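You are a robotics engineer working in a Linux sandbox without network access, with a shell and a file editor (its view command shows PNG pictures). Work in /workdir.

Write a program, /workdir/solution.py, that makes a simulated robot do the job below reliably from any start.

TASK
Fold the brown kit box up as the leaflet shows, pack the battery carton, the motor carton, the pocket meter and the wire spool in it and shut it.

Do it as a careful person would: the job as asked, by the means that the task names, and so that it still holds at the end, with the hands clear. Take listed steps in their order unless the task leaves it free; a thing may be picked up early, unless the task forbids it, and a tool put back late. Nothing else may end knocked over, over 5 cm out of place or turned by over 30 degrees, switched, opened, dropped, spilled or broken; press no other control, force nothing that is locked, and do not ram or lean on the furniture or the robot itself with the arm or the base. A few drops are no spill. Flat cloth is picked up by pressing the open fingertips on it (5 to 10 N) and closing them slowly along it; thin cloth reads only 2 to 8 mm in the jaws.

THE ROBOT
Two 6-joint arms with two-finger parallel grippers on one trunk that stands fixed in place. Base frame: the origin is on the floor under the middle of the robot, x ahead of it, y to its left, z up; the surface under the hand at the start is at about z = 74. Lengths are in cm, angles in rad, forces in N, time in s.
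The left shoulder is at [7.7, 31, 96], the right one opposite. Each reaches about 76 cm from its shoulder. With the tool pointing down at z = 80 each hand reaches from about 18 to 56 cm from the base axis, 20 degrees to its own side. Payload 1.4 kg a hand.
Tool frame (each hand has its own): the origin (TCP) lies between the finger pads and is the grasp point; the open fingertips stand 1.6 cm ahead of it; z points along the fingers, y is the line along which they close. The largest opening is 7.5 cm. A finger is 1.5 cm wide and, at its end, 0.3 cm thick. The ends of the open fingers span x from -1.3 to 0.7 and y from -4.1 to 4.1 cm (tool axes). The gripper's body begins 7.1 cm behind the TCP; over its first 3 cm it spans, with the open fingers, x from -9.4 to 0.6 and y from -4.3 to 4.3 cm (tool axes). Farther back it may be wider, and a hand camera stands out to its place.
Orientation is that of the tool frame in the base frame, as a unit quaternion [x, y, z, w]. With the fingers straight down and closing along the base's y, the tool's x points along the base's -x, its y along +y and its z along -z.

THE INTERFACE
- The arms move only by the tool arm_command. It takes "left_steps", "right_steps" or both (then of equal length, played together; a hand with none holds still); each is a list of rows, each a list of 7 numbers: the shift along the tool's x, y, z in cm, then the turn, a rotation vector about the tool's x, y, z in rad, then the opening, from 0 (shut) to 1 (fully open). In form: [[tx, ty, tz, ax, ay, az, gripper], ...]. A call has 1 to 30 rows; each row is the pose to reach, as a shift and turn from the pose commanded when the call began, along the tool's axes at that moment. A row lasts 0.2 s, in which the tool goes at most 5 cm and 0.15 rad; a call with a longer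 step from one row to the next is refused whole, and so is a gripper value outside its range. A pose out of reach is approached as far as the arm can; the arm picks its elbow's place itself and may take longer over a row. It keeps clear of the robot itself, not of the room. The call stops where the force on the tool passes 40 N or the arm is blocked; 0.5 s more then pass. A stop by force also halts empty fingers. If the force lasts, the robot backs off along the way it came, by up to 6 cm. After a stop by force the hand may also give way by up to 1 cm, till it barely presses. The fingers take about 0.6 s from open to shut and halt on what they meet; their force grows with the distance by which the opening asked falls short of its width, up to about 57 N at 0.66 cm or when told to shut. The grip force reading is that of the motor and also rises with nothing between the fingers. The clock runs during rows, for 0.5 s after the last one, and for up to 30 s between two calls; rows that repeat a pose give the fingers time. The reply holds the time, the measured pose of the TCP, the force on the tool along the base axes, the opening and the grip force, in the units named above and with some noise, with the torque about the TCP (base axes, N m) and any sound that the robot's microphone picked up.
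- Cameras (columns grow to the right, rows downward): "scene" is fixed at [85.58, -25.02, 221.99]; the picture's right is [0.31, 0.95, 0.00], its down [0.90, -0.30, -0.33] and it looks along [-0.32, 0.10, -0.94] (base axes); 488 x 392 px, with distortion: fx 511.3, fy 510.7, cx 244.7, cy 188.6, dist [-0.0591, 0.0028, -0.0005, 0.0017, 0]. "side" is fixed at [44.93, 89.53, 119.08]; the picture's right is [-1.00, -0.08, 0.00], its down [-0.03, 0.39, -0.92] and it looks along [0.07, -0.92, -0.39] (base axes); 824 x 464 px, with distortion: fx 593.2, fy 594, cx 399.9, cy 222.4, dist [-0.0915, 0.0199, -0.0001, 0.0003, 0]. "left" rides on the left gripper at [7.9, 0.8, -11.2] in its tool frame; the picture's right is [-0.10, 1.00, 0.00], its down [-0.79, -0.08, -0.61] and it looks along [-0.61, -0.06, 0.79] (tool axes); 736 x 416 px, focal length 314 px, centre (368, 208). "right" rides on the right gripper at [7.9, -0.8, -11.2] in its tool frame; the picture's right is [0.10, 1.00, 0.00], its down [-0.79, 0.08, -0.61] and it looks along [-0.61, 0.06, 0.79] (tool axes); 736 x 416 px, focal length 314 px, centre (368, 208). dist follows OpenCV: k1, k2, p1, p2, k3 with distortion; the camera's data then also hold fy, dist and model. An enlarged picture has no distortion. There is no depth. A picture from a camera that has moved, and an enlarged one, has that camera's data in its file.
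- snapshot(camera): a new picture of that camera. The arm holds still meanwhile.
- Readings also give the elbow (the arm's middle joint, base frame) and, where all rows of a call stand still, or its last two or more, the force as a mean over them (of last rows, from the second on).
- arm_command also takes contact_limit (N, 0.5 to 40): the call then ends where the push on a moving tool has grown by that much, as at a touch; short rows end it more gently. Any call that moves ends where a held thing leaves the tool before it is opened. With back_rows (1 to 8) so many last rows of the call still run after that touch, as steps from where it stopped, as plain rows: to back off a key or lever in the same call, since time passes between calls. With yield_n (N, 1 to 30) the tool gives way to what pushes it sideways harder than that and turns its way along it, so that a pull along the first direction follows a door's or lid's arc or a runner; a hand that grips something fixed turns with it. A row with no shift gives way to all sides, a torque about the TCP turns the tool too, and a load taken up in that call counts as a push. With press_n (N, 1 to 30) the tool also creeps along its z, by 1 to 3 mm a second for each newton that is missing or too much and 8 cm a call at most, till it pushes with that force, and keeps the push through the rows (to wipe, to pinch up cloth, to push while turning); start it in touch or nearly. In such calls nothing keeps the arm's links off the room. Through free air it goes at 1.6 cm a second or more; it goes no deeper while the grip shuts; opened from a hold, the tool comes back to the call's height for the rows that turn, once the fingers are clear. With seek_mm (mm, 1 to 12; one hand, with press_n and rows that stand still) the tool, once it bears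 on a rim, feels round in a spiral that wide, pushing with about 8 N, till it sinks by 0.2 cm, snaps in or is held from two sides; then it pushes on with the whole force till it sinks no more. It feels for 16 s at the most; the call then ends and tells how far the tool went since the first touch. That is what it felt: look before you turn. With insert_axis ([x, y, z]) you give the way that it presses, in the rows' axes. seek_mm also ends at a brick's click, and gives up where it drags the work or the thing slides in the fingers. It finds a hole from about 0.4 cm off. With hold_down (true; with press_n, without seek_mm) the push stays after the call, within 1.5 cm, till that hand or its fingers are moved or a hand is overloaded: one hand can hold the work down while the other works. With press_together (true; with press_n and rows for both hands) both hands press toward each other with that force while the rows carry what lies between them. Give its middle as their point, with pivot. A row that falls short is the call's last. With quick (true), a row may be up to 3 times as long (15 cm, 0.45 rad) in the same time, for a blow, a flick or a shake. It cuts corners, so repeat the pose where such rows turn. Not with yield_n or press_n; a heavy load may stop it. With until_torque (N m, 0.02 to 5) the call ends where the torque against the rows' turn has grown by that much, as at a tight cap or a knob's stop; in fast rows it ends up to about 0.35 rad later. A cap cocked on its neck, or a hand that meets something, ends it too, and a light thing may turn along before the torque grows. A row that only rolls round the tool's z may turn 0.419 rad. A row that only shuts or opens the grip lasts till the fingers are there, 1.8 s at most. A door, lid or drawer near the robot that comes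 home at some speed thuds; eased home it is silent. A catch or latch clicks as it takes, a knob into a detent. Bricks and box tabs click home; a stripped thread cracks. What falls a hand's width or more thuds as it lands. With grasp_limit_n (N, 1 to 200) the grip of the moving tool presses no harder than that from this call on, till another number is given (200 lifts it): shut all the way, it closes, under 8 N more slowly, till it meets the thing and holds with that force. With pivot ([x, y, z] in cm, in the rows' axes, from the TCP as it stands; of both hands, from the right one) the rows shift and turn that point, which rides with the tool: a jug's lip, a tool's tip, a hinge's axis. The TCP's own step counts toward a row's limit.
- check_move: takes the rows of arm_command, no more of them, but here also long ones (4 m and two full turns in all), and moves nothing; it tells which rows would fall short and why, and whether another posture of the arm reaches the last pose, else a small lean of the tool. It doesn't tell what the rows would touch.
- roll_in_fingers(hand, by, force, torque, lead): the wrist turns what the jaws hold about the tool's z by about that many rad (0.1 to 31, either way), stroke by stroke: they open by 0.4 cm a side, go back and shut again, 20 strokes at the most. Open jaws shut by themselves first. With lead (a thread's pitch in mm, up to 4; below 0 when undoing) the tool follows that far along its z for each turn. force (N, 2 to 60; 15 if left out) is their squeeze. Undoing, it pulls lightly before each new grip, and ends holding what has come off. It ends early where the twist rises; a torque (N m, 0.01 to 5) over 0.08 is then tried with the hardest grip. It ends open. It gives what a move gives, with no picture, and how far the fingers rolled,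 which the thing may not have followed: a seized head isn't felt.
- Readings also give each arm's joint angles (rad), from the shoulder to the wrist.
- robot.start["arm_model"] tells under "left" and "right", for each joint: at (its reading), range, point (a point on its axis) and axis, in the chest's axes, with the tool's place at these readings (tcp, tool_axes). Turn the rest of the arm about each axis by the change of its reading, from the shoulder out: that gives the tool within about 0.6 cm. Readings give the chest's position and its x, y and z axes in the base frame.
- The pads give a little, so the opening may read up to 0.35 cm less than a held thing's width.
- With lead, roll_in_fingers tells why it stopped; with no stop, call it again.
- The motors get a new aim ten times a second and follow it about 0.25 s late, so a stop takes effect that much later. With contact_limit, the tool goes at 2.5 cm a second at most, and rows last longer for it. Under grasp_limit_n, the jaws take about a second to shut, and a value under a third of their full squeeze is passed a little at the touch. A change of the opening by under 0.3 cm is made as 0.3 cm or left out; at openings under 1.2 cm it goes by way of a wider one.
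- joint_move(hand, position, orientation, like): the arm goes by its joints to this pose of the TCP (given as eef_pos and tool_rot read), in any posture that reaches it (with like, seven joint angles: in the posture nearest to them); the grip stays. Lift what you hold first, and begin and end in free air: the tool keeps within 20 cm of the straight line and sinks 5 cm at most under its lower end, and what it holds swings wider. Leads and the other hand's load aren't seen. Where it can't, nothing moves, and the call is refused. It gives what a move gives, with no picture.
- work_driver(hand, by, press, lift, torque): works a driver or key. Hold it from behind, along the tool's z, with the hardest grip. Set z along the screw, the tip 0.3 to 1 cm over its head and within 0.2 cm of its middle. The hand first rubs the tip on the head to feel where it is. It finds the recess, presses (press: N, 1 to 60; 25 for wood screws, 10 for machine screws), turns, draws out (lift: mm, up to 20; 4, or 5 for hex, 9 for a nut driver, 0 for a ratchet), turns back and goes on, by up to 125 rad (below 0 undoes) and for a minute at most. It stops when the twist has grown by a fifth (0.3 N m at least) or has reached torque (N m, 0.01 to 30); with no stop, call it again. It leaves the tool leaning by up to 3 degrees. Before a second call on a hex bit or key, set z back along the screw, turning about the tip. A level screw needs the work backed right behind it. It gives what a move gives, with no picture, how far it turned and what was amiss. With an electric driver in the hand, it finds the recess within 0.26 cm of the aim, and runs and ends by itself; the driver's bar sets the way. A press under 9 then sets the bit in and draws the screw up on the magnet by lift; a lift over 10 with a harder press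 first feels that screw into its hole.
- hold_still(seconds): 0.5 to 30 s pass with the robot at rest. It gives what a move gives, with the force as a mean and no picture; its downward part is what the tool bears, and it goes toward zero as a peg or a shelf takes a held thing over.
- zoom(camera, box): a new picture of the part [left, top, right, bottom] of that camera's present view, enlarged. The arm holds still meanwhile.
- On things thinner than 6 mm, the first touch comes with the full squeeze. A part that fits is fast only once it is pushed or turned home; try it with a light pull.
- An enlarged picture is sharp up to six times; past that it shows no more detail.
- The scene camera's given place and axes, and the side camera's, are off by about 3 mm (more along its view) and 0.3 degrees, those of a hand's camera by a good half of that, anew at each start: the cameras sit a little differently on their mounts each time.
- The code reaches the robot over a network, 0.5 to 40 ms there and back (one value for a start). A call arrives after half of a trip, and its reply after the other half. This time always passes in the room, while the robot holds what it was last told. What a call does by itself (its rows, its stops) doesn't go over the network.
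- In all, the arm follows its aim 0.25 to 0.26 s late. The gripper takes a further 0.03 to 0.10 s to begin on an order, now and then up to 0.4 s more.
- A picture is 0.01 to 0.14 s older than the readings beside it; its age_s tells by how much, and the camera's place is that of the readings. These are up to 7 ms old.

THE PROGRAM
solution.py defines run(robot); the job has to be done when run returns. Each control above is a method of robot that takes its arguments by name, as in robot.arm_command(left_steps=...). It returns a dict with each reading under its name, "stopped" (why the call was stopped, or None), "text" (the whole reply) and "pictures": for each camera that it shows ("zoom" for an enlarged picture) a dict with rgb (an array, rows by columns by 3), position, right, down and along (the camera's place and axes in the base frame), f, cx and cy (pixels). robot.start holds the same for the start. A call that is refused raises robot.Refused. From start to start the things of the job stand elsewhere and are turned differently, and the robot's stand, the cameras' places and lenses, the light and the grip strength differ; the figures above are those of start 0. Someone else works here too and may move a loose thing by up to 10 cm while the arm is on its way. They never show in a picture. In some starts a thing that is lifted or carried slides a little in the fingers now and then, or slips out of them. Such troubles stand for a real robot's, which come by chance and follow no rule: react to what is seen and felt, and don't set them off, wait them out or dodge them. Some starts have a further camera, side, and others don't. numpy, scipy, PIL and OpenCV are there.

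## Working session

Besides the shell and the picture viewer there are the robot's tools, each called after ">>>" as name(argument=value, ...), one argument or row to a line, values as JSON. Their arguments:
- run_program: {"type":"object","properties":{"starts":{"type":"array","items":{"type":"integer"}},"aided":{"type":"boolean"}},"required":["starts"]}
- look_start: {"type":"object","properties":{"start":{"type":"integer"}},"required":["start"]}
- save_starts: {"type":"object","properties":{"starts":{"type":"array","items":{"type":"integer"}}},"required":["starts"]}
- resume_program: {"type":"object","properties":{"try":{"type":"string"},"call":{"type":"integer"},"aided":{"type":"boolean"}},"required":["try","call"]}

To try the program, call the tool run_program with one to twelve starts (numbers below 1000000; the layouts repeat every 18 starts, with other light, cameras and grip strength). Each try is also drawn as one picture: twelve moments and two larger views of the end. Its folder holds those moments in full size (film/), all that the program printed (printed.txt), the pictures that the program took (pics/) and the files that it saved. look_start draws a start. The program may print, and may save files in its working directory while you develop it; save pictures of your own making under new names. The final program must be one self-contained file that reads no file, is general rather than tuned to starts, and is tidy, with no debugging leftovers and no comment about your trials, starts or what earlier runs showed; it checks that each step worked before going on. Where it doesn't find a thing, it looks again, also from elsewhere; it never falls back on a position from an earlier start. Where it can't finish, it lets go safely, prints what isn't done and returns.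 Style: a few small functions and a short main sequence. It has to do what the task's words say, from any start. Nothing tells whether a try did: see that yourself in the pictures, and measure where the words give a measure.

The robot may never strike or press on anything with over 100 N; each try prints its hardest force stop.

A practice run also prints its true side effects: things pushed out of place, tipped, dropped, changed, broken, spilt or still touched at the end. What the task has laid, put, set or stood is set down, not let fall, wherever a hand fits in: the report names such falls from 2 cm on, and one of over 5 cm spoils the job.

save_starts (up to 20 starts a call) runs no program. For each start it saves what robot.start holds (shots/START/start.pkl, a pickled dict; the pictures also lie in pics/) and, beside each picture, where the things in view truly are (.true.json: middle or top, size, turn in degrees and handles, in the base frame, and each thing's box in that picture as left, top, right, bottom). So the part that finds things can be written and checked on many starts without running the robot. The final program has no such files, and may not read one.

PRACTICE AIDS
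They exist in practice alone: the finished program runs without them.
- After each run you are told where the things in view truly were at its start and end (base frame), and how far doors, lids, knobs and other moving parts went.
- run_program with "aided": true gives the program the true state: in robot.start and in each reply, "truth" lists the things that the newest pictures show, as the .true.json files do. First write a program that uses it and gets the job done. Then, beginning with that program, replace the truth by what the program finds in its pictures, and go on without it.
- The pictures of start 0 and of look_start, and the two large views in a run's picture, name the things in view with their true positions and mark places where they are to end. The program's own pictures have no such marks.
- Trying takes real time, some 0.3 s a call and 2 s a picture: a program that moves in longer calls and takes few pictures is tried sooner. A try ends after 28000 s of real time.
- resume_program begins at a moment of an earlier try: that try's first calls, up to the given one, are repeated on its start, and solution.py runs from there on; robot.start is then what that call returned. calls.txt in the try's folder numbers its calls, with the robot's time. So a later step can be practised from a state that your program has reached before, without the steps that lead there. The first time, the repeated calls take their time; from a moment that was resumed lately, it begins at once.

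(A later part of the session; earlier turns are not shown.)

```bash
cd /workdir && wc -l src/* && cat src/a_core.py src/g_main.py
```

```text
  423 src/a_core.py
  179 src/b_see.py
  106 src/c_cal.py
  239 src/d_items.py
  318 src/e_fold.py
  222 src/f_lid.py
   39 src/g_main.py
 1526 total
"""Fold the kit box as the leaflet shows, pack the four things in it and shut it.

Lengths are in cm, forces in N, moments in N cm and angles in degrees. Goals are given in a frame
that stands on the table. The box's frame has its origin in the middle of the floor, y toward the
front wall and x toward the side that is far from the robot.
"""
from contextlib import suppress
from dataclasses import dataclass, field, replace

import cv2
import numpy as np
from scipy.optimize import least_squares
from scipy.spatial.transform import Rotation

DEG = np.pi / 180
X, Y, Z = np.eye(3)
TABLE_Z = 74.0
DOWN = np.diag([-1.0, 1.0, -1.0])                   # fingers straight down, closing along y
TIP = (0.1, 0.0, 1.8)                               # between the fingertips, in the tool's frame
OPEN = 7.5
BLOCKED = 9.2                                       # a command much farther than this from the hand counts as blocked
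JOINTS = [0, 1, 3, 4, 5, 6]
STIFFNESS = np.array([80, 80, 80, 10, 10, 10.0])    # of the joints, N m per rad
HULL = np.array([(0, 4, 1.8), (0, -4, 1.8), (-9.4, 4.3, -7), (-9.4, -4.3, -7), (0.6, 4.3, -7),
                 (0.6, -4.3, -7), (10, 0, -11), (-7.5, 0, -17), (-4.4, 0, -20)])
PARK = {'left': (25, 51, 20), 'right': (25, -52, 20)}


class Trouble(Exception):
    """A step did not come out as it should."""


class GivenUp(Exception):
    """A step went wrong time after time."""


# ---------------------------------------------------------------- geometry

def turn(axis, degrees=1 / DEG):
    return cv2.Rodrigues(np.asarray(axis, float) * degrees * DEG)[0]


def rx(degrees):
    return turn(X, degrees)


def ry(degrees):
    return turn(Y, degrees)


def rz(degrees):
    return turn(Z, degrees)


def rotvec(R):
    return Rotation.from_matrix(R).as_rotvec()


def sin(degrees):
    return np.sin(degrees * DEG)


def cos(degrees):
    return np.cos(degrees * DEG)


def bearing(across, along):
    return np.arctan2(across, along) / DEG


def length(v):
    return np.linalg.norm(v, axis=-1)


class Frame:
    """A place and heading on the table."""

    def __init__(self, x, y, yaw):
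        self.x, self.y, self.yaw = x, y, yaw
        self.origin, self.R = np.array([x, y, TABLE_Z]), rz(yaw)

    def world(self, p):
        return self.origin + np.asarray(p, float) @ self.R.T

    def local(self, p):
        return (p - self.origin) @ self.R

    def shifted(self, x, y, yaw=0):
        return Frame(*self.world((x, y, 0))[:2], self.yaw + yaw)

    def near(self, other, distance, degrees):
        return length(self.origin - other.origin) < distance and abs(self.yaw - other.yaw) < degrees


TABLE = Frame(0, 0, 0)


@dataclass
class Goal:
    """The tool's point `point` stands at `p`; there it exerts the force F and the moment M."""
    p: np.ndarray
    R: np.ndarray
    gap: float = 0.0
    F: np.ndarray = field(default=(0, 0, 0))
    M: np.ndarray = field(default=(0, 0, 0))
    point: np.ndarray = field(default=TIP)

    def __post_init__(self):
        self.p, self.F, self.M, self.point = (np.array(v, float) for v in (self.p, self.F, self.M, self.point))

    def but(self, **changes):
        return replace(self, **changes)

    def by(self, *shift, **changes):
        return replace(self, p=self.p + shift, **changes)

    def slack(self, **changes):
        return replace(self, F=(0, 0, 0), M=(0, 0, 0), **changes)

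    def above(self, z):
        return self.slack(p=(*self.p[:2], max(z, self.p[2])))

    def about(self, point):
        """The same goal, told for another point of the tool."""
        d = self.R @ (point - self.point)
        return replace(self, p=self.p + d, M=self.M - np.cross(d, self.F), point=point)

    def moved(self, R, shift):
        return replace(self, p=R @ self.p + shift, R=R @ self.R, F=R @ self.F, M=R @ self.M)


# ---------------------------------------------------------------- arms

class Arm:
    """Kinematics of one arm, with the errors that the calibration finds."""

    def __init__(self, hand, start):
        model, chest = start['arm_model'][hand], np.array(start['chest position'])
        self.zero, self.limits = np.array(model['at'])[JOINTS], np.array(model['range'])[JOINTS]
        self.points, self.axes = np.array(model['point'])[JOINTS] + chest, np.array(model['axis'])[JOINTS]
        self.axes /= length(self.axes)[:, None]
        self.tcp = np.array(model['tcp']) + chest
        self.tool = Rotation.from_matrix(np.array(model['tool_axes']).T).as_matrix()
        self.errors = np.zeros((4, 6))      # joint offsets, sag, the stand's pose, the camera's mount
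        self.q = self.sent = self.zero      # the goal's joint angles, and those last commanded
        self.trim = np.zeros(6)             # added to the command against the joints' friction
        self.goal = Goal(self.tcp, self.tool, OPEN, point=(0, 0, 0))
        self.taken_at = np.inf              # the height at which the jaws last took hold

    def nominal(self, q):
        """The TCP's place and axes as they would be read, and the joints' axes and places."""
        R, t, axes, points = np.eye(3), np.zeros(3), [], []
        for axis, point, angle in zip(self.axes, self.points, q - self.zero):
            axes.append(R @ axis)
            points.append(R @ point + t)
            Q = turn(axis * angle)
            R, t = R @ Q, t + R @ (point - Q @ point)
        return R @ self.tcp + t, R @ self.tool, np.array(axes), np.array(points)

    def weight(self, q):
        """Rough torque of the arm's own weight on each joint."""
        p, R, axes, points = self.nominal(q)
        centres = [*(points[1:4] + points[2:5]) / 2, p + R @ (-4.4, 0, -10)]
        torque = np.zeros(6)
        for centre, kg, n in zip(centres, (1.47, 0.98, 0.5, 1.0), (2, 3, 4, 6)):
            d = centre - points[:n]
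            torque[:n] += 0.0981 * kg * (axes[:n, 1] * d[:, 0] - axes[:n, 0] * d[:, 1])
        return torque

    def actual(self, q):
        """Like `nominal`, but where the hand truly is."""
        offset, sag, stand, _ = self.errors
        p, R, axes, points = self.nominal(q + DEG * (offset + sag * self.weight(q) * (1, .1, .1, 1, 1, 1)))
        Q = turn(stand[:3], 1)
        return self.points[0] + Q @ (p - self.points[0]) + stand[3:] / 2, Q @ R, axes, points

    def solve(self, goal, q, margin=0.02):
        """Joint angles near q for a goal in the base frame, or None."""
        for _ in range(40):
            p, R, axes, points = self.actual(q)
            error = np.r_[goal.p - goal.R @ goal.point - p, 20 * rotvec(goal.R @ R.T)]
            if length(error) < 0.01:
                break
            J = np.vstack([np.cross(axes, p - points).T, 20 * axes.T])
            step = np.linalg.solve(J.T @ J + 0.5 * np.eye(6), J.T @ error)
            q = np.clip(q + step * min(1, 0.4 / abs(step).max()), *(self.limits + (margin, -margin)).T)
        return q if length(error) < 0.3 else None

    def posture(self, goal, margin=0.02, elbow=0.45):
        """Joint angles for a goal that may be far from the present pose, or None."""
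        for roll in (0, 1.5, -1.5):
            q = self.solve(goal, np.array([0, 0.7, 1.4, 0.9, 1.57, roll]), margin)
            if q is not None and q[2] > elbow:
                return q
        return None

    def command(self, q, goal):
        """Joint angles to command so that the soft joints exert the goal's force and moment."""
        p, _, axes, points = self.actual(q)
        push = (np.cross(axes, goal.p - points) @ goal.F + axes @ goal.M) / 100 / STIFFNESS
        return q + self.trim + push * min(1, BLOCKED / (length(self.actual(q + push)[0] - p) + 1e-9))

    def hull(self, q):
        p, R = self.actual(q)[:2]
        return p + HULL @ R.T

    def rows(self, path):
        """Rows of arm_command for a list of (joint angles, gap)."""
        p0, R0 = self.nominal(self.sent)[:2]
        poses = [(*self.nominal(step[:6])[:2], step[6]) for step in path]
        self.sent = path[-1][:6]
        return [np.r_[(p - p0) @ R0, rotvec(R0.T @ R), np.clip(gap / OPEN, 0, 1)].tolist() for p, R, gap in poses]

    def rows_needed(self, q0, q1, cm=4.6, rad=0.14):
        (p0, R0), (p1, R1) = self.nominal(q0[:6])[:2], self.nominal(q1[:6])[:2]
        return int(np.ceil(max(1, length(p1 - p0) / cm, length(rotvec(R0.T @ R1)) / rad)))


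class Bot:
    """Moves the hands to goals in `frame` and takes pictures."""

    def __init__(self, robot):
        self.robot, self.reading, self.heard = robot, robot.start, ''
        self.arms = {hand: Arm(hand, robot.start) for hand in ('left', 'right')}
        self.frame = self.box = self.workplace = self.outpost = TABLE
        self.scene_error = np.eye(3), np.zeros(3)
        self.items, self.walls_up = {}, False

    def joints(self, hand):
        return np.array(self.reading[hand + '_joint angles'])[JOINTS]

    def gap(self, hand):
        return self.reading[hand + '_finger_gap']

    def goal(self, hand):
        """The hand's last goal, in the present frame."""
        return self.arms[hand].goal.moved(self.frame.R.T, self.frame.local(0))

    def where(self, hand, point=None):
        """Where a point of the tool (by default the last goal's) truly is, in the present frame."""
        p, R = self.arms[hand].actual(self.joints(hand))[:2]
        return self.frame.local(p + R @ (self.arms[hand].goal.point if point is None else point))

    def to_world(self, goal):
        return goal.moved(self.frame.R, self.frame.origin)

    def reaches(self, hand, *goals, margin=0.06, elbow=0.55):
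        return all(self.arms[hand].posture(self.to_world(goal), margin, elbow) is not None for goal in goals)

    def line(self, hand, goals, speed, spin):
        """(joint angles, goal) for every 0.2 s of a straight way through the goals."""
        arm = self.arms[hand]
        a, q, path = arm.goal, arm.q, []
        for b in map(self.to_world, goals if isinstance(goals, list) else [goals]):
            a = a.about(b.point)
            twist = rotvec(a.R.T @ b.R)
            n = max(1, length(b.p - a.p) * 5 / speed, length(twist) * 5 / spin / DEG, length(b.F - a.F) / 4)
            for t in np.linspace(0, 1, int(np.ceil(n)) + 1)[1:]:
                mix = {k: (1 - t) * getattr(a, k) + t * getattr(b, k) for k in ('p', 'gap', 'F', 'M')}
                goal = b.but(R=a.R @ turn(twist * t), **mix)
                q = arm.solve(goal, q)
                if q is None:
                    raise Trouble(f'the {hand} hand cannot reach {goal.p.round(1)}')
                path.append((q, goal))
            a = b
        return path

    def move(self, hand, goals, other=None, speed=15, spin=35, hold=0, grip=None):
        """Move a hand straight through its goals, and with it the other hand through `other`."""
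        paths = {hand: self.line(hand, goals, speed, spin)}
        if other is not None:
            paths[opposite(hand)] = self.line(opposite(hand), other, speed, spin)
        n = max(map(len, paths.values()))
        self.play({h: [path[min(len(path), -(-k * len(path) // n)) - 1] for k in range(1, n + hold + 1)]
                   for h, path in paths.items()}, grip)
        return self.gap(hand)

    def take(self, hand, goals, what, thickness=(0.1, 0.6), grip=200, hold=3, speed=15):
        """Shut the jaws along the goals, and check that they hold something of the right thickness."""
        if self.move(hand, goals, speed=speed, hold=hold, grip=grip) > thickness[1]:
            self.move(hand, self.goal(hand), hold=4)
        self.arms[hand].taken_at = self.goal(hand).about(np.array(TIP)).p[2]
        self.check(hand, what, thickness)

    def check(self, hand, what, thickness=(0.1, 0.6)):
        if not thickness[0] < self.gap(hand) < thickness[1]:
            raise Trouble(f'{what} is not in the jaws')

    def play(self, paths, grip=None, jolts=2):
        steps = {h: [np.r_[self.arms[h].sent, self.arms[h].goal.gap]] for h in paths}
        for stage in zip(*paths.values()):
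            ends = {h: np.r_[self.arms[h].command(q, goal), goal.gap] for h, (q, goal) in zip(paths, stage)}
            n = max(self.arms[h].rows_needed(steps[h][-1], ends[h]) for h in paths)
            for h in paths:
                steps[h] += list(np.linspace(steps[h][-1], ends[h], n + 1)[1:])
        for h in paths:
            self.arms[h].q, self.arms[h].goal = paths[h][-1]
        for row in range(1, len(steps[h]), 30):
            rows = {h + '_steps': self.arms[h].rows(steps[h][row:row + 30]) for h in paths}
            self.reading = self.robot.arm_command(**rows, **({'grasp_limit_n': grip} if grip else {}))
            self.heard += ''.join(line for line in self.reading['text'].split('\n') if 'heard' in line)
            if self.reading['stopped'] or 'out of reach' in self.reading['text']:
                return self.halted(paths, jolts)

    def halted(self, paths, jolts):
        """Go on after a stop if only card slid off a pad, or a pad jolted."""
        stop, rows = self.reading['stopped'] or 'a pose was out of reach', max(map(len, paths.values()))
        paths = {h: paths.get(h, [(arm.q, arm.goal)] * rows) for h, arm in self.arms.items()}
        self.command_anew()
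        jolted = 'force on the tool' in stop and all(length(paths[h][-1][1].p - self.arms[h].goal.p) < 9 for h in paths)
        if not ('left the tool' in stop or jolted and jolts):
            raise Trouble(stop)
        behind = sum(length(np.array([q for q, _ in path]) - self.arms[h].q) for h, path in paths.items())
        self.play({h: path[behind.argmin():] + path[-1:] for h, path in paths.items()}, None, jolts - jolted)

    def command_anew(self):
        """Rows count from the commanded poses, which a stop changes: set them to where the hands stand."""
        for _ in range(3):
            stopped = False
            for hand, arm in self.arms.items():
                arm.q = arm.sent = self.joints(hand)
                arm.goal = Goal(*arm.actual(arm.q)[:2], arm.goal.gap, point=(0, 0, 0))
                p, R = arm.nominal(arm.q)[:2]
                with suppress(self.robot.Refused):
                    self.reading = self.robot.joint_move(hand=hand, position=p.tolist(),
                                                         orientation=Rotation.from_matrix(R).as_quat().tolist(),
                                                         like=self.reading[hand + '_joint angles'])
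                    stopped = stopped or self.reading['stopped']
            if not stopped:
                return

    def swing(self, hand, goal, floor=0):
        """Go to a goal through free air by the joints, with the fingertips not below `floor`."""
        arm, goal = self.arms[hand], self.to_world(goal)
        start, end = arm.goal.about(goal.point), arm.posture(goal)
        if end is None:
            raise Trouble(f'the {hand} hand cannot reach {goal.p.round(1)}')
        arm.trim, path = np.zeros(6), []
        for t in (1 - cos(np.linspace(0, 180, arm.rows_needed(arm.q, end, 2.8, 0.095) + 1)[1:])) / 2:
            q = arm.q + t * (end - arm.q)
            p, R = arm.actual(q)[:2]
            step = Goal(p + R @ goal.point, R, start.gap + t * (goal.gap - start.gap), point=goal.point)
            lifted = arm.solve(step.above(TABLE_Z + floor), q)
            path.append((q if lifted is None else lifted, step))
        self.play({hand: path + [(end, goal)]})

    def overhead(self, hand, goal, z):
        """The goal raised to the height z, and drawn in toward the shoulder if the arm needs that."""
        inward = (self.frame.local(self.arms[hand].points[0]) - goal.p) * (1, 1, 0)
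        for cm in (0, 1, 2, 3, 5, 8):
            raised = goal.above(z).by(*cm * inward / length(inward))
            if self.reaches(hand, raised, margin=0.03):
                return raised
        return goal.above(z)

    def rise(self, hand, z):
        here = self.goal(hand).about(np.array(TIP))
        if here.p[2] < z - 0.3:
            self.move(hand, [here.slack(), self.overhead(hand, here, z)])

    def hop(self, hand, goal, z=8):
        """Go up to the height z, over and down to the goal."""
        self.rise(hand, z)
        self.swing(hand, self.overhead(hand, goal, z), z)
        if goal.p[2] < z:
            self.move(hand, goal)

    def settle(self, hand, within=0.2):
        """Take out what the joints' friction leaves between a free hand and its goal."""
        arm = self.arms[hand]
        for _ in range(2):
            if length(self.where(hand) - self.goal(hand).p) < within:
                break
            arm.trim = np.clip(arm.trim + 0.8 * (arm.q - self.joints(hand)), -0.04, 0.04)
            self.move(hand, self.goal(hand))

    def parked(self, hand):
        return length(self.arms[hand].goal.about(np.array(TIP)).p - TABLE.world(PARK[hand])) < 1

    def park(self, *hands):
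        frame, self.frame = self.frame, TABLE
        for hand in hands or self.arms:
            if not self.parked(hand):
                self.rise(hand, 9)
                self.swing(hand, Goal(PARK[hand], DOWN, self.arms[hand].goal.gap), 9)
        self.frame = frame

    def let_go(self, hand):
        """Set down what the hand holds, open it, draw it back along its fingers and park it."""
        here = self.goal(hand).about(np.array(TIP)).slack()
        if here.gap == 0 and self.gap(hand) > 0.1:
            here.p[2] = min(here.p[2], self.arms[hand].taken_at)
        free = here.but(gap=min(OPEN, self.gap(hand) + 1.5))
        for goals in () if self.parked(hand) else ([here], [free, free], [free.by(*-4 * free.R[:, 2])]):
            with suppress(Trouble):
                self.move(hand, goals, speed=6)
        for _ in range(3):
            with suppress(Trouble):
                self.park(hand)

    def wait(self, seconds):
        self.reading = self.robot.hold_still(seconds=seconds)

    def hand_picture(self, hand):
        self.wait(1)
        picture = self.robot.snapshot(camera=hand)['pictures'][hand]
        return hand_camera(self.arms[hand], self.joints(hand), picture)

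    def scene_picture(self, centre, radius):
        """An enlarged picture from above of the table round `centre`."""
        camera = self.robot.start['pictures']['scene']
        height, width = camera['rgb'].shape[:2]
        half = min(radius * camera['f'] / ((centre - camera['position']) @ camera['along']), height / 2 - 1)
        half = np.array([half * width / height, half])
        middle = np.clip(project(camera, centre), half, (width, height) - half)
        box = np.r_[middle - half, middle + half].astype(int).tolist()
        return moved_camera(self.robot.zoom(camera='scene', box=box)['pictures']['zoom'], *self.scene_error)


def opposite(hand):
    return 'left' if hand == 'right' else 'right'


# ---------------------------------------------------------------- the job

STEPS = [(calibrate, 'find the blank'),
         (choose_workplace, 'find the things to pack'),
         (clear_table, 'make room'),
         (fold_far_side, 'fold the far side'),
         (fold_near_side, 'fold the near side'),
         (crease_near_side, 'crease the near side'),
         (fold_ears, 'fold the ears'),
         (fold_front, 'fold and lock the front wall'),
         (raise_lid, 'raise the back wall and the lid'),
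         (fold_wings, 'fold the wings'),
         (fold_flap, 'fold the flap'),
         (pack, 'pack the things'),
         (shut, 'shut the lid')]


def attempt(bot, step, *args):
    """Do a step. Where it goes wrong, let go and begin it anew."""
    for _ in range(4):
        try:
            return step(bot, *args)
        except (Trouble, bot.robot.Refused) as trouble:
            print(f'{step.__name__}: {trouble}')
            bot.let_go('right')
            bot.let_go('left')
            bot.command_anew()
    raise GivenUp


def run(robot):
    bot = Bot(robot)
    for done, (step, _) in enumerate(STEPS):
        try:
            attempt(bot, step)
        except GivenUp:
            print('Not done:', '; '.join(what for _, what in STEPS[done:]))
            return
    print('The box is folded, packed and shut.')
```

```bash
cd /workdir && cat src/f_lid.py
```

```text
# ---------------------------------------------------------------- the back wall and the lid

CLAMP = Goal((0, 8.8, 0.9), DOWN)
HELD = CLAMP.but(F=-10 * Z, M=100 * X)
PACKING_PLACE = Frame(39, 6, 0)


def back(angle):
    """The direction that rises from -y by that angle."""
    return up(180 - angle)


def on_lid(wall, lid, way, off=0):
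    """The point `way` along the lid and `off` outside it, for these angles of the back wall and of the lid on it."""
    return (0, -9.15, 0.14) + 4.8 * back(wall) + way * back(wall + lid) + off * back(wall + lid - 90)


def clamp(bot, higher=0):
    """The left hand takes the tray by its doubled front wall."""
    bot.hop('left', CLAMP.by(0, 0, higher, gap=3.4), 6.5)
    bot.take('left', CLAMP.by(0, 0, higher), 'the front wall', FRONT_WALL)


def carry_tray(bot, place, higher=0):
    """The left hand sets the tray down at another place and keeps hold of it."""
    bot.park('right')
    if bot.goal('left').gap > 0 or bot.gap('left') < FRONT_WALL[0]:
        look(bot, TRAY)
        clamp(bot, higher)
    held = bot.goal('left').slack()
    bot.move('left', held.by(0, 0, 0.4))
    bot.frame = bot.box = place
    bot.move('left', [held.by(0, 0, 0.4), held, HELD.but(p=held.p)], speed=10, spin=29, hold=1)
    bot.check('left', 'the front wall', FRONT_WALL)


def unclamp(bot):
    held = bot.goal('left').slack()
    bot.move('left', [held, held.but(gap=3), held.but(gap=3).above(7)])


def push_lid(bot, goals):
    """The right hand pushes from behind while the left one bears the tray down and holds against it."""
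    bot.move('right', goals, bot.goal('left').but(F=-14 * Z - goals[-1].F[1] * Y, M=140 * X), speed=8)


def raise_lid(bot):
    """Lift the tray to get a finger under the lid's end, then draw the lid and the back wall up past upright."""
    def behind(slope, push=1.5):
        wall = np.interp(slope, (0, 45, 110), (0, 28, 90))
        point = on_lid(wall, slope - wall, 18.6, 0.35 + 3.3 * sin(max(0, 49 - slope)))
        return Goal(point, rz(slope / 6 - 30) @ rx(58) @ DOWN, F=push * (back(slope + 90) + back(slope)))
    carry_tray(bot, bot.workplace)
    under = Goal((0, -33, 0.4), rz(-30) @ rx(58) @ DOWN)
    bot.hop('right', under.by(0, -5, 0.7))
    bot.move('left', CLAMP.by(0, 0, 3.5, R=rx(-4) @ DOWN), speed=5, hold=1)
    bot.move('right', under, speed=6)
    bot.move('left', [CLAMP, HELD], speed=5)
    for slopes in ((15, 25, 35, 45), (55, 65, 75, 85), (95, 105, 114, 122)):
        push_lid(bot, [behind(slope) for slope in slopes])
    bot.wait(3)
    bot.move('right', [behind(slope, 0) for slope in range(112, 41, -14)] + [behind(42, 0).by(0, -4, 3)], HELD, speed=12)


def find_lid(bot):
    """The angles of the back wall and of the lid on it, from the slope at which the lid's outline fits best."""
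    def share(wall, lid):
        edges = (FLAP - np.outer((1, 0, 0), on_lid(0, 0, 0))) @ rx(wall + lid)
        edges[:, 0] += on_lid(wall, lid, 0)
        edges = edges @ bot.box.R.T
        edges[:, 0] += bot.box.origin
        pixels, _, found = find_edges(brown, picture, edges, 6)
        return (found / (1 + (length(pixels - project(picture, edges[:, 0])) / 3) ** 2)).mean()
    picture = bot.scene_picture(bot.box.world((0, -25, 10)), 16)
    brown = brownness(picture)
    return max(((min(slope, 37), max(0, slope - 37)) for slope in range(70)), key=lambda angles: share(*angles))


def present_lid(bot, place):
    """Set the tray at a place that suits the right hand, see that the lid stands up there, and give its angles."""
    for _ in range(3):
        carry_tray(bot, place)
        wall, lid = find_lid(bot)
        if wall + lid > 36:
            return wall, lid
        raise_lid(bot)
    raise Trouble('the lid does not stay up')


def jaws_along(point, z, x, gap, moment, away):
    """The fingertips `away` short of a point, with these axes of the tool."""
    return Goal(point - away * z, np.array([x, np.cross(z, x), z]).T, gap, M=moment)


def fold_wing(bot, sx):
    """Take a wing of the lid from the lid's end and twist it in, far past square."""
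    wall, lid = present_lid(bot, Frame(40, 1, -28) if sx > 0 else Frame(43, 10, -6))
    along, inward, first = back(wall + lid), back(wall + lid + 90), 0 if sx > 0 else 30

    def wing(angle, gap=0, moment=0, away=0):
        out = sx * cos(angle) * X + sin(angle) * inward
        return jaws_along(on_lid(wall, lid, 13.5) + sx * 8.23 * X + 2.5 * out, -cos(15) * along - sin(15) * out,
                          sin(15) * along - cos(15) * out, gap, moment * np.cross(sx * X, inward), away)
    before = wing(first, 7, away=3.8)
    bot.move('right', [before.by(*-4 * inward), before, wing(first, 7)])
    bot.take('right', [wing(first, 1.5), wing(first)], 'a wing')
    for angles in ((30, 45, 60, 75, 90), (105, 120, 135, 152)):
        bot.move('right', [wing(angle, 0, 35) for angle in angles])
    bot.wait(3)
    bot.move('right', [wing(135, 0, 25), wing(115, 0, 10), wing(95)])
    bot.check('right', 'a wing')
    bot.move('right', wing(92, 2.5), hold=2)
    bot.move('right', wing(92, 2.5, away=5.5))


def fold_wings(bot):
    for sx in (1, -1):
        attempt(bot, fold_wing, sx)


def fold_flap(bot):
    """Twist the lid's flap just past square: it springs back far enough to wedge the lid shut later."""
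    wall, lid = present_lid(bot, PACKING_PLACE)

    def flap(angle, gap=0, moment=0, away=0):
        sag = min(angle / 10, 10) * (moment > 0)
        out = back(wall + lid - 2 * sag + angle)
        return jaws_along(on_lid(wall - sag, lid - sag, 17.35) + 1.3 * out, sin(30) * X - cos(30) * out,
                          -cos(30) * X - sin(30) * out, gap, -moment * X, away)
    before = flap(0, 7, away=5)
    bot.move('right', [before.by(*6 * back(wall + lid - 90)), before, flap(0, 7)])
    bot.take('right', [flap(0, 2), flap(0)], 'the flap')
    for angles in ((10, 20, 30), (45, 60, 75), (90, 105, 120)):
        bot.move('right', [flap(angle, 0, 35) for angle in angles])
    bot.wait(3)
    bot.move('right', [flap(100, 0, 20), flap(80, 0, 10), flap(65)])
    bot.check('right', 'the flap')
    bot.move('right', flap(60, 3), hold=2)
    bot.move('right', flap(60, 3, away=4.5))
    unclamp(bot)


# ---------------------------------------------------------------- packing and shutting

SLOTS = [(3.4, -3.2), (-3.4, -3.2), (3.4, 3.3), (-3.4, 3.3)]


def pack(bot):
    """Put each thing at a free place in the tray, till all are seen to lie there, clear of the walls."""
    todo = list(SIZES)
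    for _ in range(9):
        if not look(bot, TRAY).near(PACKING_PLACE, 3, 10):
            carry_tray(bot, PACKING_PLACE, 2.1)
            unclamp(bot)
            continue
        find_items(bot, todo)
        places = [bot.box.shifted(x * out, y * out, yaw) for out in (1, 1.2) for yaw in (0, -90, 90) for x, y in SLOTS]
        out = {name: abs(bot.box.local(bot.items[name].corners())[:, :2]).max() for name in SIZES}
        if max(out.values()) < 7.9:
            return
        todo = [name for name in SIZES if out[name] >= 7.9 or all(bot.items[name].distance(p.origin) for p in places[:4])]
        move_one(bot, sorted(todo, key=lambda name: out[name] > 9), places, 20, 6.3)
    raise Trouble('not all the things could be packed')


def over_hinge(lid, press, brace):
    """The right hand's open jaws: one fingertip braces the upright back wall, the other presses on the lid."""
    foot = np.array([0, -9.29, 4])
    span, F = on_lid(90, lid, 6.3, 0.2) - foot, press * back(180 + lid)
    return Goal(foot - X, rx(bearing(span[2], span[1])) @ DOWN, length(span), F + brace * Y, np.cross(span, F),
                (0.1, -length(span) / 2, 1.8))


def bring_lid_over(bot):
    """Push the back wall upright and the lid over the tray, which the left hand keeps from sliding away."""
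    def behind(wall, push):
        return Goal(on_lid(wall, 0, -0.95, 0.14) - X, rx(np.interp(wall, (40, 90), (65, 76))) @ DOWN, 0,
                    push * back(wall + 90), point=(0.1, 0, 1.8))

    def stop(lean, gap, push):
        return Goal((0, 9.3, 3), rx(-lean) @ DOWN, gap, -push * Y, point=(0.1, gap / 2, 1.8))
    carry_tray(bot, Frame(41, 0, -12), 2.1)
    bot.hop('right', behind(37, 0).by(0, -20, 1))
    bot.move('right', behind(37, 0).by(0, -2, 0))
    push_lid(bot, [behind(wall, wall / 12) for wall in (37, 50, 63, 76, 90)])
    push_lid(bot, [over_hinge(15, 0, 7), over_hinge(24, 2, 5)])
    bot.move('left', [stop(0, 0.9, 5), stop(0, 3.3, 5), stop(60, 3.3, 5)], speed=4)
    bot.move('right', [over_hinge(lid, 3, 3) for lid in (32, 40, 48, 56, 62)], stop(60, 3.3, 5), speed=4, spin=17, hold=1)
    bot.frame = bot.box = bot.box.shifted(0, bot.where('left')[1] - 9.1)
    bot.move('left', [stop(60, 3.3, 0).by(0, 1, 0), stop(60, 2, 0).by(0, 5, 1.5)], over_hinge(62, 3, 1), speed=5)


def over_flap(lid, flap, press=2, push=0):
    """The left hand's open jaws astride the lid's end: one fingertip on the lid, the other on the flap."""
    top = on_lid(90, lid, 14.85, 0.14)
    span = on_lid(90, lid, 17.35) + 2.7 * up(90 - lid - flap) + 0.14 * up(180 - lid - flap) - top
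    return Goal(top, rx(bearing(span[2], span[1])) @ ry(-14) @ DOWN, length(span), -press * Z - push * Y,
                np.cross(span, -push * Y), (0.4, -length(span) / 2, 1.8))


def tuck_flap(bot):
    """Pinch the flap in, go down till its edge is behind the front wall, and press the lid home."""
    bot.hop('left', over_flap(54, 60, 0), 16.5)
    bot.settle('left')
    bot.move('left', [over_flap(63, 50, 1), over_flap(71, 45)], over_hinge(56, 0, 2), speed=4, hold=1)
    bot.move('left', [over_flap(71, flap, 2, push) for flap, push in ((60, 0), (72, 1), (84, 2))], over_hinge(56, 0, 4), spin=12, grip=200)
    bot.move('left', [over_flap(71, flap, 2, 2) for flap in (100, 116)], spin=12, hold=2)
    bot.move('left', [over_flap(76, 114, 3, 2), over_flap(81, 112, 4, 2)], speed=2, hold=1)
    bot.move('left', over_flap(82, 0, 3, 1), over_hinge(56, 0, 1), spin=23)
    bot.move('left', [over_flap(87, 0, 5), over_flap(91, 0, 9)], speed=3)
    bot.wait(5)
    bot.move('right', over_hinge(56, 0, 0).by(0, -6, 6), [over_flap(91, 0, 0), over_flap(91, 0, 0).by(0, 2, 5)])
    bot.wait(3)


def shut(bot):
    bring_lid_over(bot)
    tuck_flap(bot)
    box = look(bot, TRAY)
    picture = bot.scene_picture(box.origin, 16)
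    if find_edges(brownness(picture), picture, placed(BACK, box, picture), 6)[2].mean() < 0.6:
        raise Trouble('the lid did not stay shut')
```

```bash
cd /workdir && cat src/b_see.py src/c_cal.py
```

```text
# ---------------------------------------------------------------- cameras

def project(camera, points):
    d = np.asarray(points) - camera['position']
    depth = np.maximum(d @ camera['along'], 1e-3)
    x, y = d @ camera['right'] / depth, d @ camera['down'] / depth
    if 'dist' in camera:
        k1, k2, p1, p2, k3 = camera['dist']
        r2 = np.minimum(x * x + y * y, 2)
        k = 1 + k1 * r2 + k2 * r2 ** 2 + k3 * r2 ** 3
        x, y = x * k + 2 * p1 * x * y + p2 * (r2 + 2 * x * x), y * k + p1 * (r2 + 2 * y * y) + 2 * p2 * x * y
    return np.stack([camera['cx'] + camera['f'] * x, camera['cy'] + camera.get('fy', camera['f']) * y], -1)


def moved_camera(camera, R, shift):
    return {**camera, 'position': R @ camera['position'] + shift, **{k: R @ camera[k] for k in ('right', 'down', 'along')}}


def hand_camera(arm, q, picture):
    """The picture, with its camera where it truly was."""
    (p0, R0), (p, R), mount = arm.nominal(q)[:2], arm.actual(q)[:2], arm.errors[3]
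    Q = R @ turn(mount[:3], 0.2) @ R0.T
    return moved_camera(picture, Q, p + R @ (R0.T @ (picture['position'] - p0) + 0.2 * mount[3:]) - Q @ picture['position'])


def sample(image, pixels):
    """The image's values at the pixels, NaN outside it."""
    flat = pixels.astype(np.float32).reshape(-1, pixels.shape[-2], 2)
    values = cv2.remap(image, flat, None, cv2.INTER_LINEAR, borderValue=(np.nan,) * 4)
    return values.reshape(pixels.shape[:-1] + image.shape[2:])


def table_grid(centre, radius, step, z=0):
    ticks = np.arange(-round(radius / step), round(radius / step) + 1) * step
    x, y = np.meshgrid(centre[0] + ticks, centre[1] + ticks)
    return np.stack([x, y, 0 * x + TABLE_Z + z], -1)


def smoothed(picture):
    return cv2.GaussianBlur(picture['rgb'].astype(np.float32), (0, 0), 0.8)


# ---------------------------------------------------------------- finding the card by its outline

HALF_BLANK = [(3.02, 19.27), (3.2, 19.58), (6.33, 19.58), (6.5, 19.27), (8.08, 19.27), (8.38, 14.08), (8.77, 14.08),
              (8.96, 14.82), (12.23, 14.82), (13.24, 12.88), (13.24, 8.92), (13.44, 8.92), (13.44, -8.92),
              (13.24, -8.92), (13.24, -12.38), (12.23, -14.35), (8.96, -14.35), (8.27, -14.04), (8.27, -14.62),
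              (8.9, -14.75), (10.0, -15.4), (10.75, -16.3), (12.2, -18.98), (12.2, -29.06), (8.27, -30.58),
              (8.27, -31.3), (7.67, -31.3), (6.54, -35.25)]
BLANK = np.array(HALF_BLANK + [(-x, y) for x, y in HALF_BLANK[::-1]])


def outline(corners, height, keep=lambda x, y: True):
    """Rows of (point, direction, outward normal) along a clockwise outline."""
    rows = []
    for a, b in zip(corners, np.roll(corners, -1, 0)):
        d = (b - a) / length(b - a)
        if length(b - a) > 1.2:
            rows += [((*a + t * d, height), (*d, 0), (-d[1], d[0], 0))
                     for t in np.arange(0.4, length(b - a) - 0.3, 0.4) if keep(*a + t * d)]
    return np.array(rows)


FLAT = outline(BLANK, 0.28, lambda x, y: not (7.5 < abs(x) < 9.5 and 13.5 < abs(y) < 15.5))
ENDS = outline(BLANK, 0.28, lambda x, y: y < -15 or y > 15.5)
FLAP = outline(BLANK, 0.28, lambda x, y: y < -31)
RIM = np.array([(-8.79, 9.29), (8.79, 9.29), (8.79, -9.35), (-8.79, -9.35)])
TRAY = outline(RIM, 5.0, lambda x, y: y > -8)
BACK = outline(RIM, 5.0, lambda x, y: y < -9.3)


def placed(edges, frame, camera):
    """The outline in the base frame; of a face that is turned to the camera, it is the foot that shows."""
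    edges = edges @ frame.R.T
    edges[:, 0] += frame.origin
    facing = ((camera['position'] - edges[:, 0]) * edges[:, 2]).sum(1) > 0
    edges[facing, 0, 2] = TABLE_Z
    return edges


def brownness(picture):
    rgb = smoothed(picture)
    return np.where(rgb[..., 0] > 35, (rgb[..., 0] - rgb[..., 2]) / (rgb[..., 0] + rgb[..., 2] + 20), np.nan)


def search_outline(picture, edges, guess, radius, yaws):
    """The frame, to about 0.5 cm, at which the outline best follows the picture's brown edges."""
    step, reach = 0.5, 76
    grid = table_grid(guess.origin, radius + reach * step, step)
    brown = sample(brownness(picture), project(picture, grid))
    slope = np.nan_to_num(np.stack(np.gradient(brown)[::-1], -1))
    slope = cv2.GaussianBlur(slope / np.maximum(1, length(slope) / 0.06)[..., None], (0, 0), 1.3)
    best = -np.inf, guess
    for yaw in guess.yaw + yaws:
        points, _, normals = placed(edges, Frame(guess.x, guess.y, yaw), picture).transpose(1, 0, 2)
        rays = points - picture['position']
        cells = ((points + rays * (TABLE_Z - points[:, 2:]) / rays[:, 2:] - guess.origin) / step).round().astype(int)
        pattern = np.zeros((2 * reach + 1, 2 * reach + 1, 2), np.float32)
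        np.add.at(pattern, (cells[:, 1] + reach, cells[:, 0] + reach), -normals[:, :2])
        _, score, _, (i, j) = cv2.minMaxLoc(cv2.matchTemplate(slope, pattern, cv2.TM_CCORR))
        if score > best[0]:
            best = score, Frame(*grid[j + reach, i + reach, :2], yaw)
    return best[1]


def find_edges(brown, camera, edges, span):
    """Pixels within `span` of the outline where brown ends, the normals there, and which were found."""
    points, along, outward = edges.transpose(1, 0, 2)
    pixels = project(camera, points)
    normals = (project(camera, points + 0.05 * along) - pixels)[:, ::-1] * (1, -1)
    normals *= np.sign(((project(camera, points + 0.05 * outward) - pixels) * normals).sum(1))[:, None]
    normals /= length(normals)[:, None] + 1e-12
    ticks = np.arange(-span - 4, span + 4.1, 0.5)
    profile = sample(brown, pixels[:, None] + ticks[:, None] * normals[:, None])
    drop = np.nan_to_num(profile[:, 4:-12] - profile[:, 12:-4])
    row, near = np.arange(len(pixels))[:, None], drop.argmax(1)[:, None] + np.arange(4, 13)
    weight = np.nan_to_num(profile[row, near - 1] - profile[row, near + 1]).clip(0) ** 2
    offset = (weight * ticks[near]).sum(1) / (weight.sum(1) + 1e-9)
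    return pixels + offset[:, None] * normals, normals, drop.max(1) > 0.08


def fit_outline(picture, model, size, spans):
    """Fit `model`, which maps `size` numbers of about unit spread to a camera and an outline.

    Returns the numbers, the share of the outline that was seen, and the (points, pixels, normals) of it.
    """
    brown, x = brownness(picture), np.zeros(size)
    for span in spans:
        pixels, normals, found = find_edges(brown, *model(x), span)

        def misses(x):
            camera, edges = model(x)
            return np.r_[((project(camera, edges[:, 0]) - pixels) * normals).sum(1)[found], x * span / 10]
        x = least_squares(misses, x, loss='cauchy', f_scale=span / 5, x_scale=1.0, diff_step=None).x
    found[found] = abs(misses(x)[:-size]) < 1.2
    return x, found.mean(), (model(x)[1][found, 0], pixels[found], normals[found])


def fit_frame(picture, edges, guess, radius=14, yaws=np.arange(-30, 31, 2)):
    """The frame of the outline in a picture, and the share of the outline that was seen."""
    rough = search_outline(picture, edges, guess, radius, yaws)
    x, share, _ = fit_outline(picture, lambda x: (picture, placed(edges, rough.shifted(*x), picture)), 3, (8, 4, 3))
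    return rough.shifted(*x), share


def find_box(bot, edges):
    """Look for the box from above, and if that fails with either hand; it becomes the present frame."""
    middle = edges[:, 0].mean(0)
    for source in ('scene', 'wide', 'right', 'left'):
        if source == 'scene':
            picture = bot.scene_picture(bot.box.world(middle), length(edges[:, 0] - middle).max() + 3)
        elif source == 'wide':
            bot.park()
            picture = bot.scene_picture(bot.box.world(middle), 45)
        else:
            picture = look_down(bot, source, bot.box.world(middle), 30)
            bot.park(source)
        frame, share = fit_frame(picture, edges, bot.box)
        if share > 0.45:
            bot.frame = bot.box = frame
            return frame
    raise Trouble('the box is not to be seen')


def look_down(bot, hand, spot, distance):
    """A picture of a spot on the table, from as steeply above as the hand's camera gets."""
    arm, frame, bot.frame = bot.arms[hand], bot.frame, TABLE
    heading = bearing(*(spot - arm.points[0])[1::-1])
    for lean in (10, 0, -10, -20, -30):
        R = rz(heading) @ ry(lean) @ DOWN
        goal = Goal(spot - TABLE.origin - R @ (np.array([-0.4, 0, 0.92]) * distance), R, OPEN, point=(7.9, 0, -11.2))
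        if bot.reaches(hand, goal):
            break
    bot.rise(hand, 8)
    bot.swing(hand, goal.about(np.array(TIP)), 5)
    bot.frame = frame
    return bot.hand_picture(hand)


# ---------------------------------------------------------------- calibration against the flat blank

def camera_model(picture, frame, degrees, cm):
    """For fit_outline: the blank lies still and the camera turns and shifts."""
    edges = placed(FLAT, frame, picture)

    def model(x):
        R = turn(x[:3], degrees)
        return moved_camera(picture, R, picture['position'] - R @ picture['position'] + x[3:] * cm), edges
    return model


def find_blank(bot):
    """Find the flat blank, wherever it lies, and correct the scene camera's pose by its known size."""
    bot.box, _ = fit_frame(bot.scene_picture(TABLE.world((42, -15, 0)), 60), FLAT, Frame(42, -10, 0), 32, np.arange(-60, 61, 2))
    find_box(bot, FLAT)
    bot.scene_error = np.eye(3), np.zeros(3)
    picture = bot.scene_picture(bot.box.world((0, -8, 0)), 31)
    x, _, _ = fit_outline(picture, camera_model(picture, bot.box, 0.1, 0.2), 6, (4, 3))
    R = turn(x[:3], 0.1)
    bot.scene_error = R, picture['position'] - R @ picture['position'] + x[3:] * 0.2


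def in_free_air(hull, far):
    """Clear of the table and what lies on it, of the robot's front, and of what stands beyond x = far."""
    x, height = hull[:, 0], hull[:, 2] - TABLE_Z
    return height.min() > 6 and ((x > 21) | (height > 20)).all() and (x < far + 0.4 * height).all()


def viewpoints(bot, hand, count):
    """Varied poses over the working area from which the hand's camera sees much of the blank."""
    arm, random, start = bot.arms[hand], np.random.default_rng(1), bot.robot.start
    points = bot.box.world(FLAT[:, 0])
    far, side = max(points[:, 0].max(), 47), 1 if hand == 'left' else -1
    height, width = start['pictures'][hand]['rgb'].shape[:2]
    for _ in range(6000):
        R = turn([*random.uniform(-0.8, 0.8, 2), 0]) @ rz(random.uniform(-110, 110) - 30 * side) @ DOWN
        goal = Goal(random.uniform((26, side * 12 - 26, TABLE_Z + 7), (50, side * 12 + 20, TABLE_Z + 18)), R, OPEN)
        Q = R @ arm.tool.T
        camera = moved_camera(start['pictures'][hand], Q, goal.p - R @ TIP - Q @ arm.tcp)
        pixels = project(camera, points)
        seen = (pixels > 10).all(1) & (pixels < (width - 10, 0.7 * height)).all(1)
        seen &= length(points - camera['position']) < 2.2 * (camera['position'][2] - TABLE_Z)
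        q = arm.posture(goal, 0.12) if seen.mean() > 0.45 else None
        if q is not None and all(in_free_air(arm.hull(s), far) for s in np.linspace(arm.q, q, 8)[1:]):
            yield goal.by(0, 0, -TABLE_Z)
            count -= 1
            if not count:
                return


def fit_arm(arm, views):
    def misses(errors):
        arm.errors = errors.reshape(4, 6)
        each = [((project(hand_camera(arm, q, picture), points) - pixels) * normals).sum(1)
                for q, picture, (points, pixels, normals) in views]
        return np.concatenate([*each, errors * np.repeat((0.4, 1.2, 1.0, 1.2), 6)])
    arm.errors = least_squares(misses, arm.errors.ravel(), loss='soft_l1', f_scale=1.5, ftol=1e-4).x.reshape(4, 6)


def calibrate_arm(bot, hand):
    """The motors' readings are degrees off: learn where the hand truly is from its camera's views of the blank."""
    arm, views, bot.frame = bot.arms[hand], [], TABLE
    for goal in viewpoints(bot, hand, 16):
        bot.swing(hand, goal)
        bot.wait(0.7)
        q, raw = bot.joints(hand), bot.robot.snapshot(camera=hand)['pictures'][hand]
        picture = hand_camera(arm, q, raw)
        if len(views) < 3:
            seen = search_outline(picture, FLAT, bot.box, 7, np.arange(-12, 13, 2))
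            R = bot.box.R @ seen.R.T
            picture = moved_camera(picture, R, bot.box.origin - R @ seen.origin)
        _, share, edges = fit_outline(picture, camera_model(picture, bot.box, 3, 1.5), 6, (16, 8, 4, 3))
        if share > 0.3:
            views.append((q, raw, edges))
            if len(views) in (1, 2, 3, 5, 8):
                fit_arm(arm, views)
    bot.park(hand)
    if len(views) < 8:
        raise Trouble(f'the {hand} camera does not see the blank')
    fit_arm(arm, views)


def calibrate(bot):
    """Park both hands, find the blank and calibrate each arm; again if the blank was moved meanwhile."""
    for hand, arm in bot.arms.items():
        place = TABLE.world(PARK[hand]) - DOWN @ TIP
        bot.reading = bot.robot.joint_move(hand=hand, position=place.tolist(), orientation=[0, 1, 0, 0])
        arm.goal = Goal(place, DOWN, OPEN, point=(0, 0, 0))
        arm.q = arm.sent = arm.solve(arm.goal, bot.joints(hand))
    find_blank(bot)
    for hand in bot.arms:
        for _ in range(3):
            before = bot.box
            try:
                calibrate_arm(bot, hand)
            except Trouble:
                bot.park(hand)
            else:
                if find_box(bot, FLAT).near(before, 0.15, 0.3):
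                    break
            find_box(bot, FLAT)
        else:
            raise Trouble(f'the {hand} arm could not be calibrated')
```

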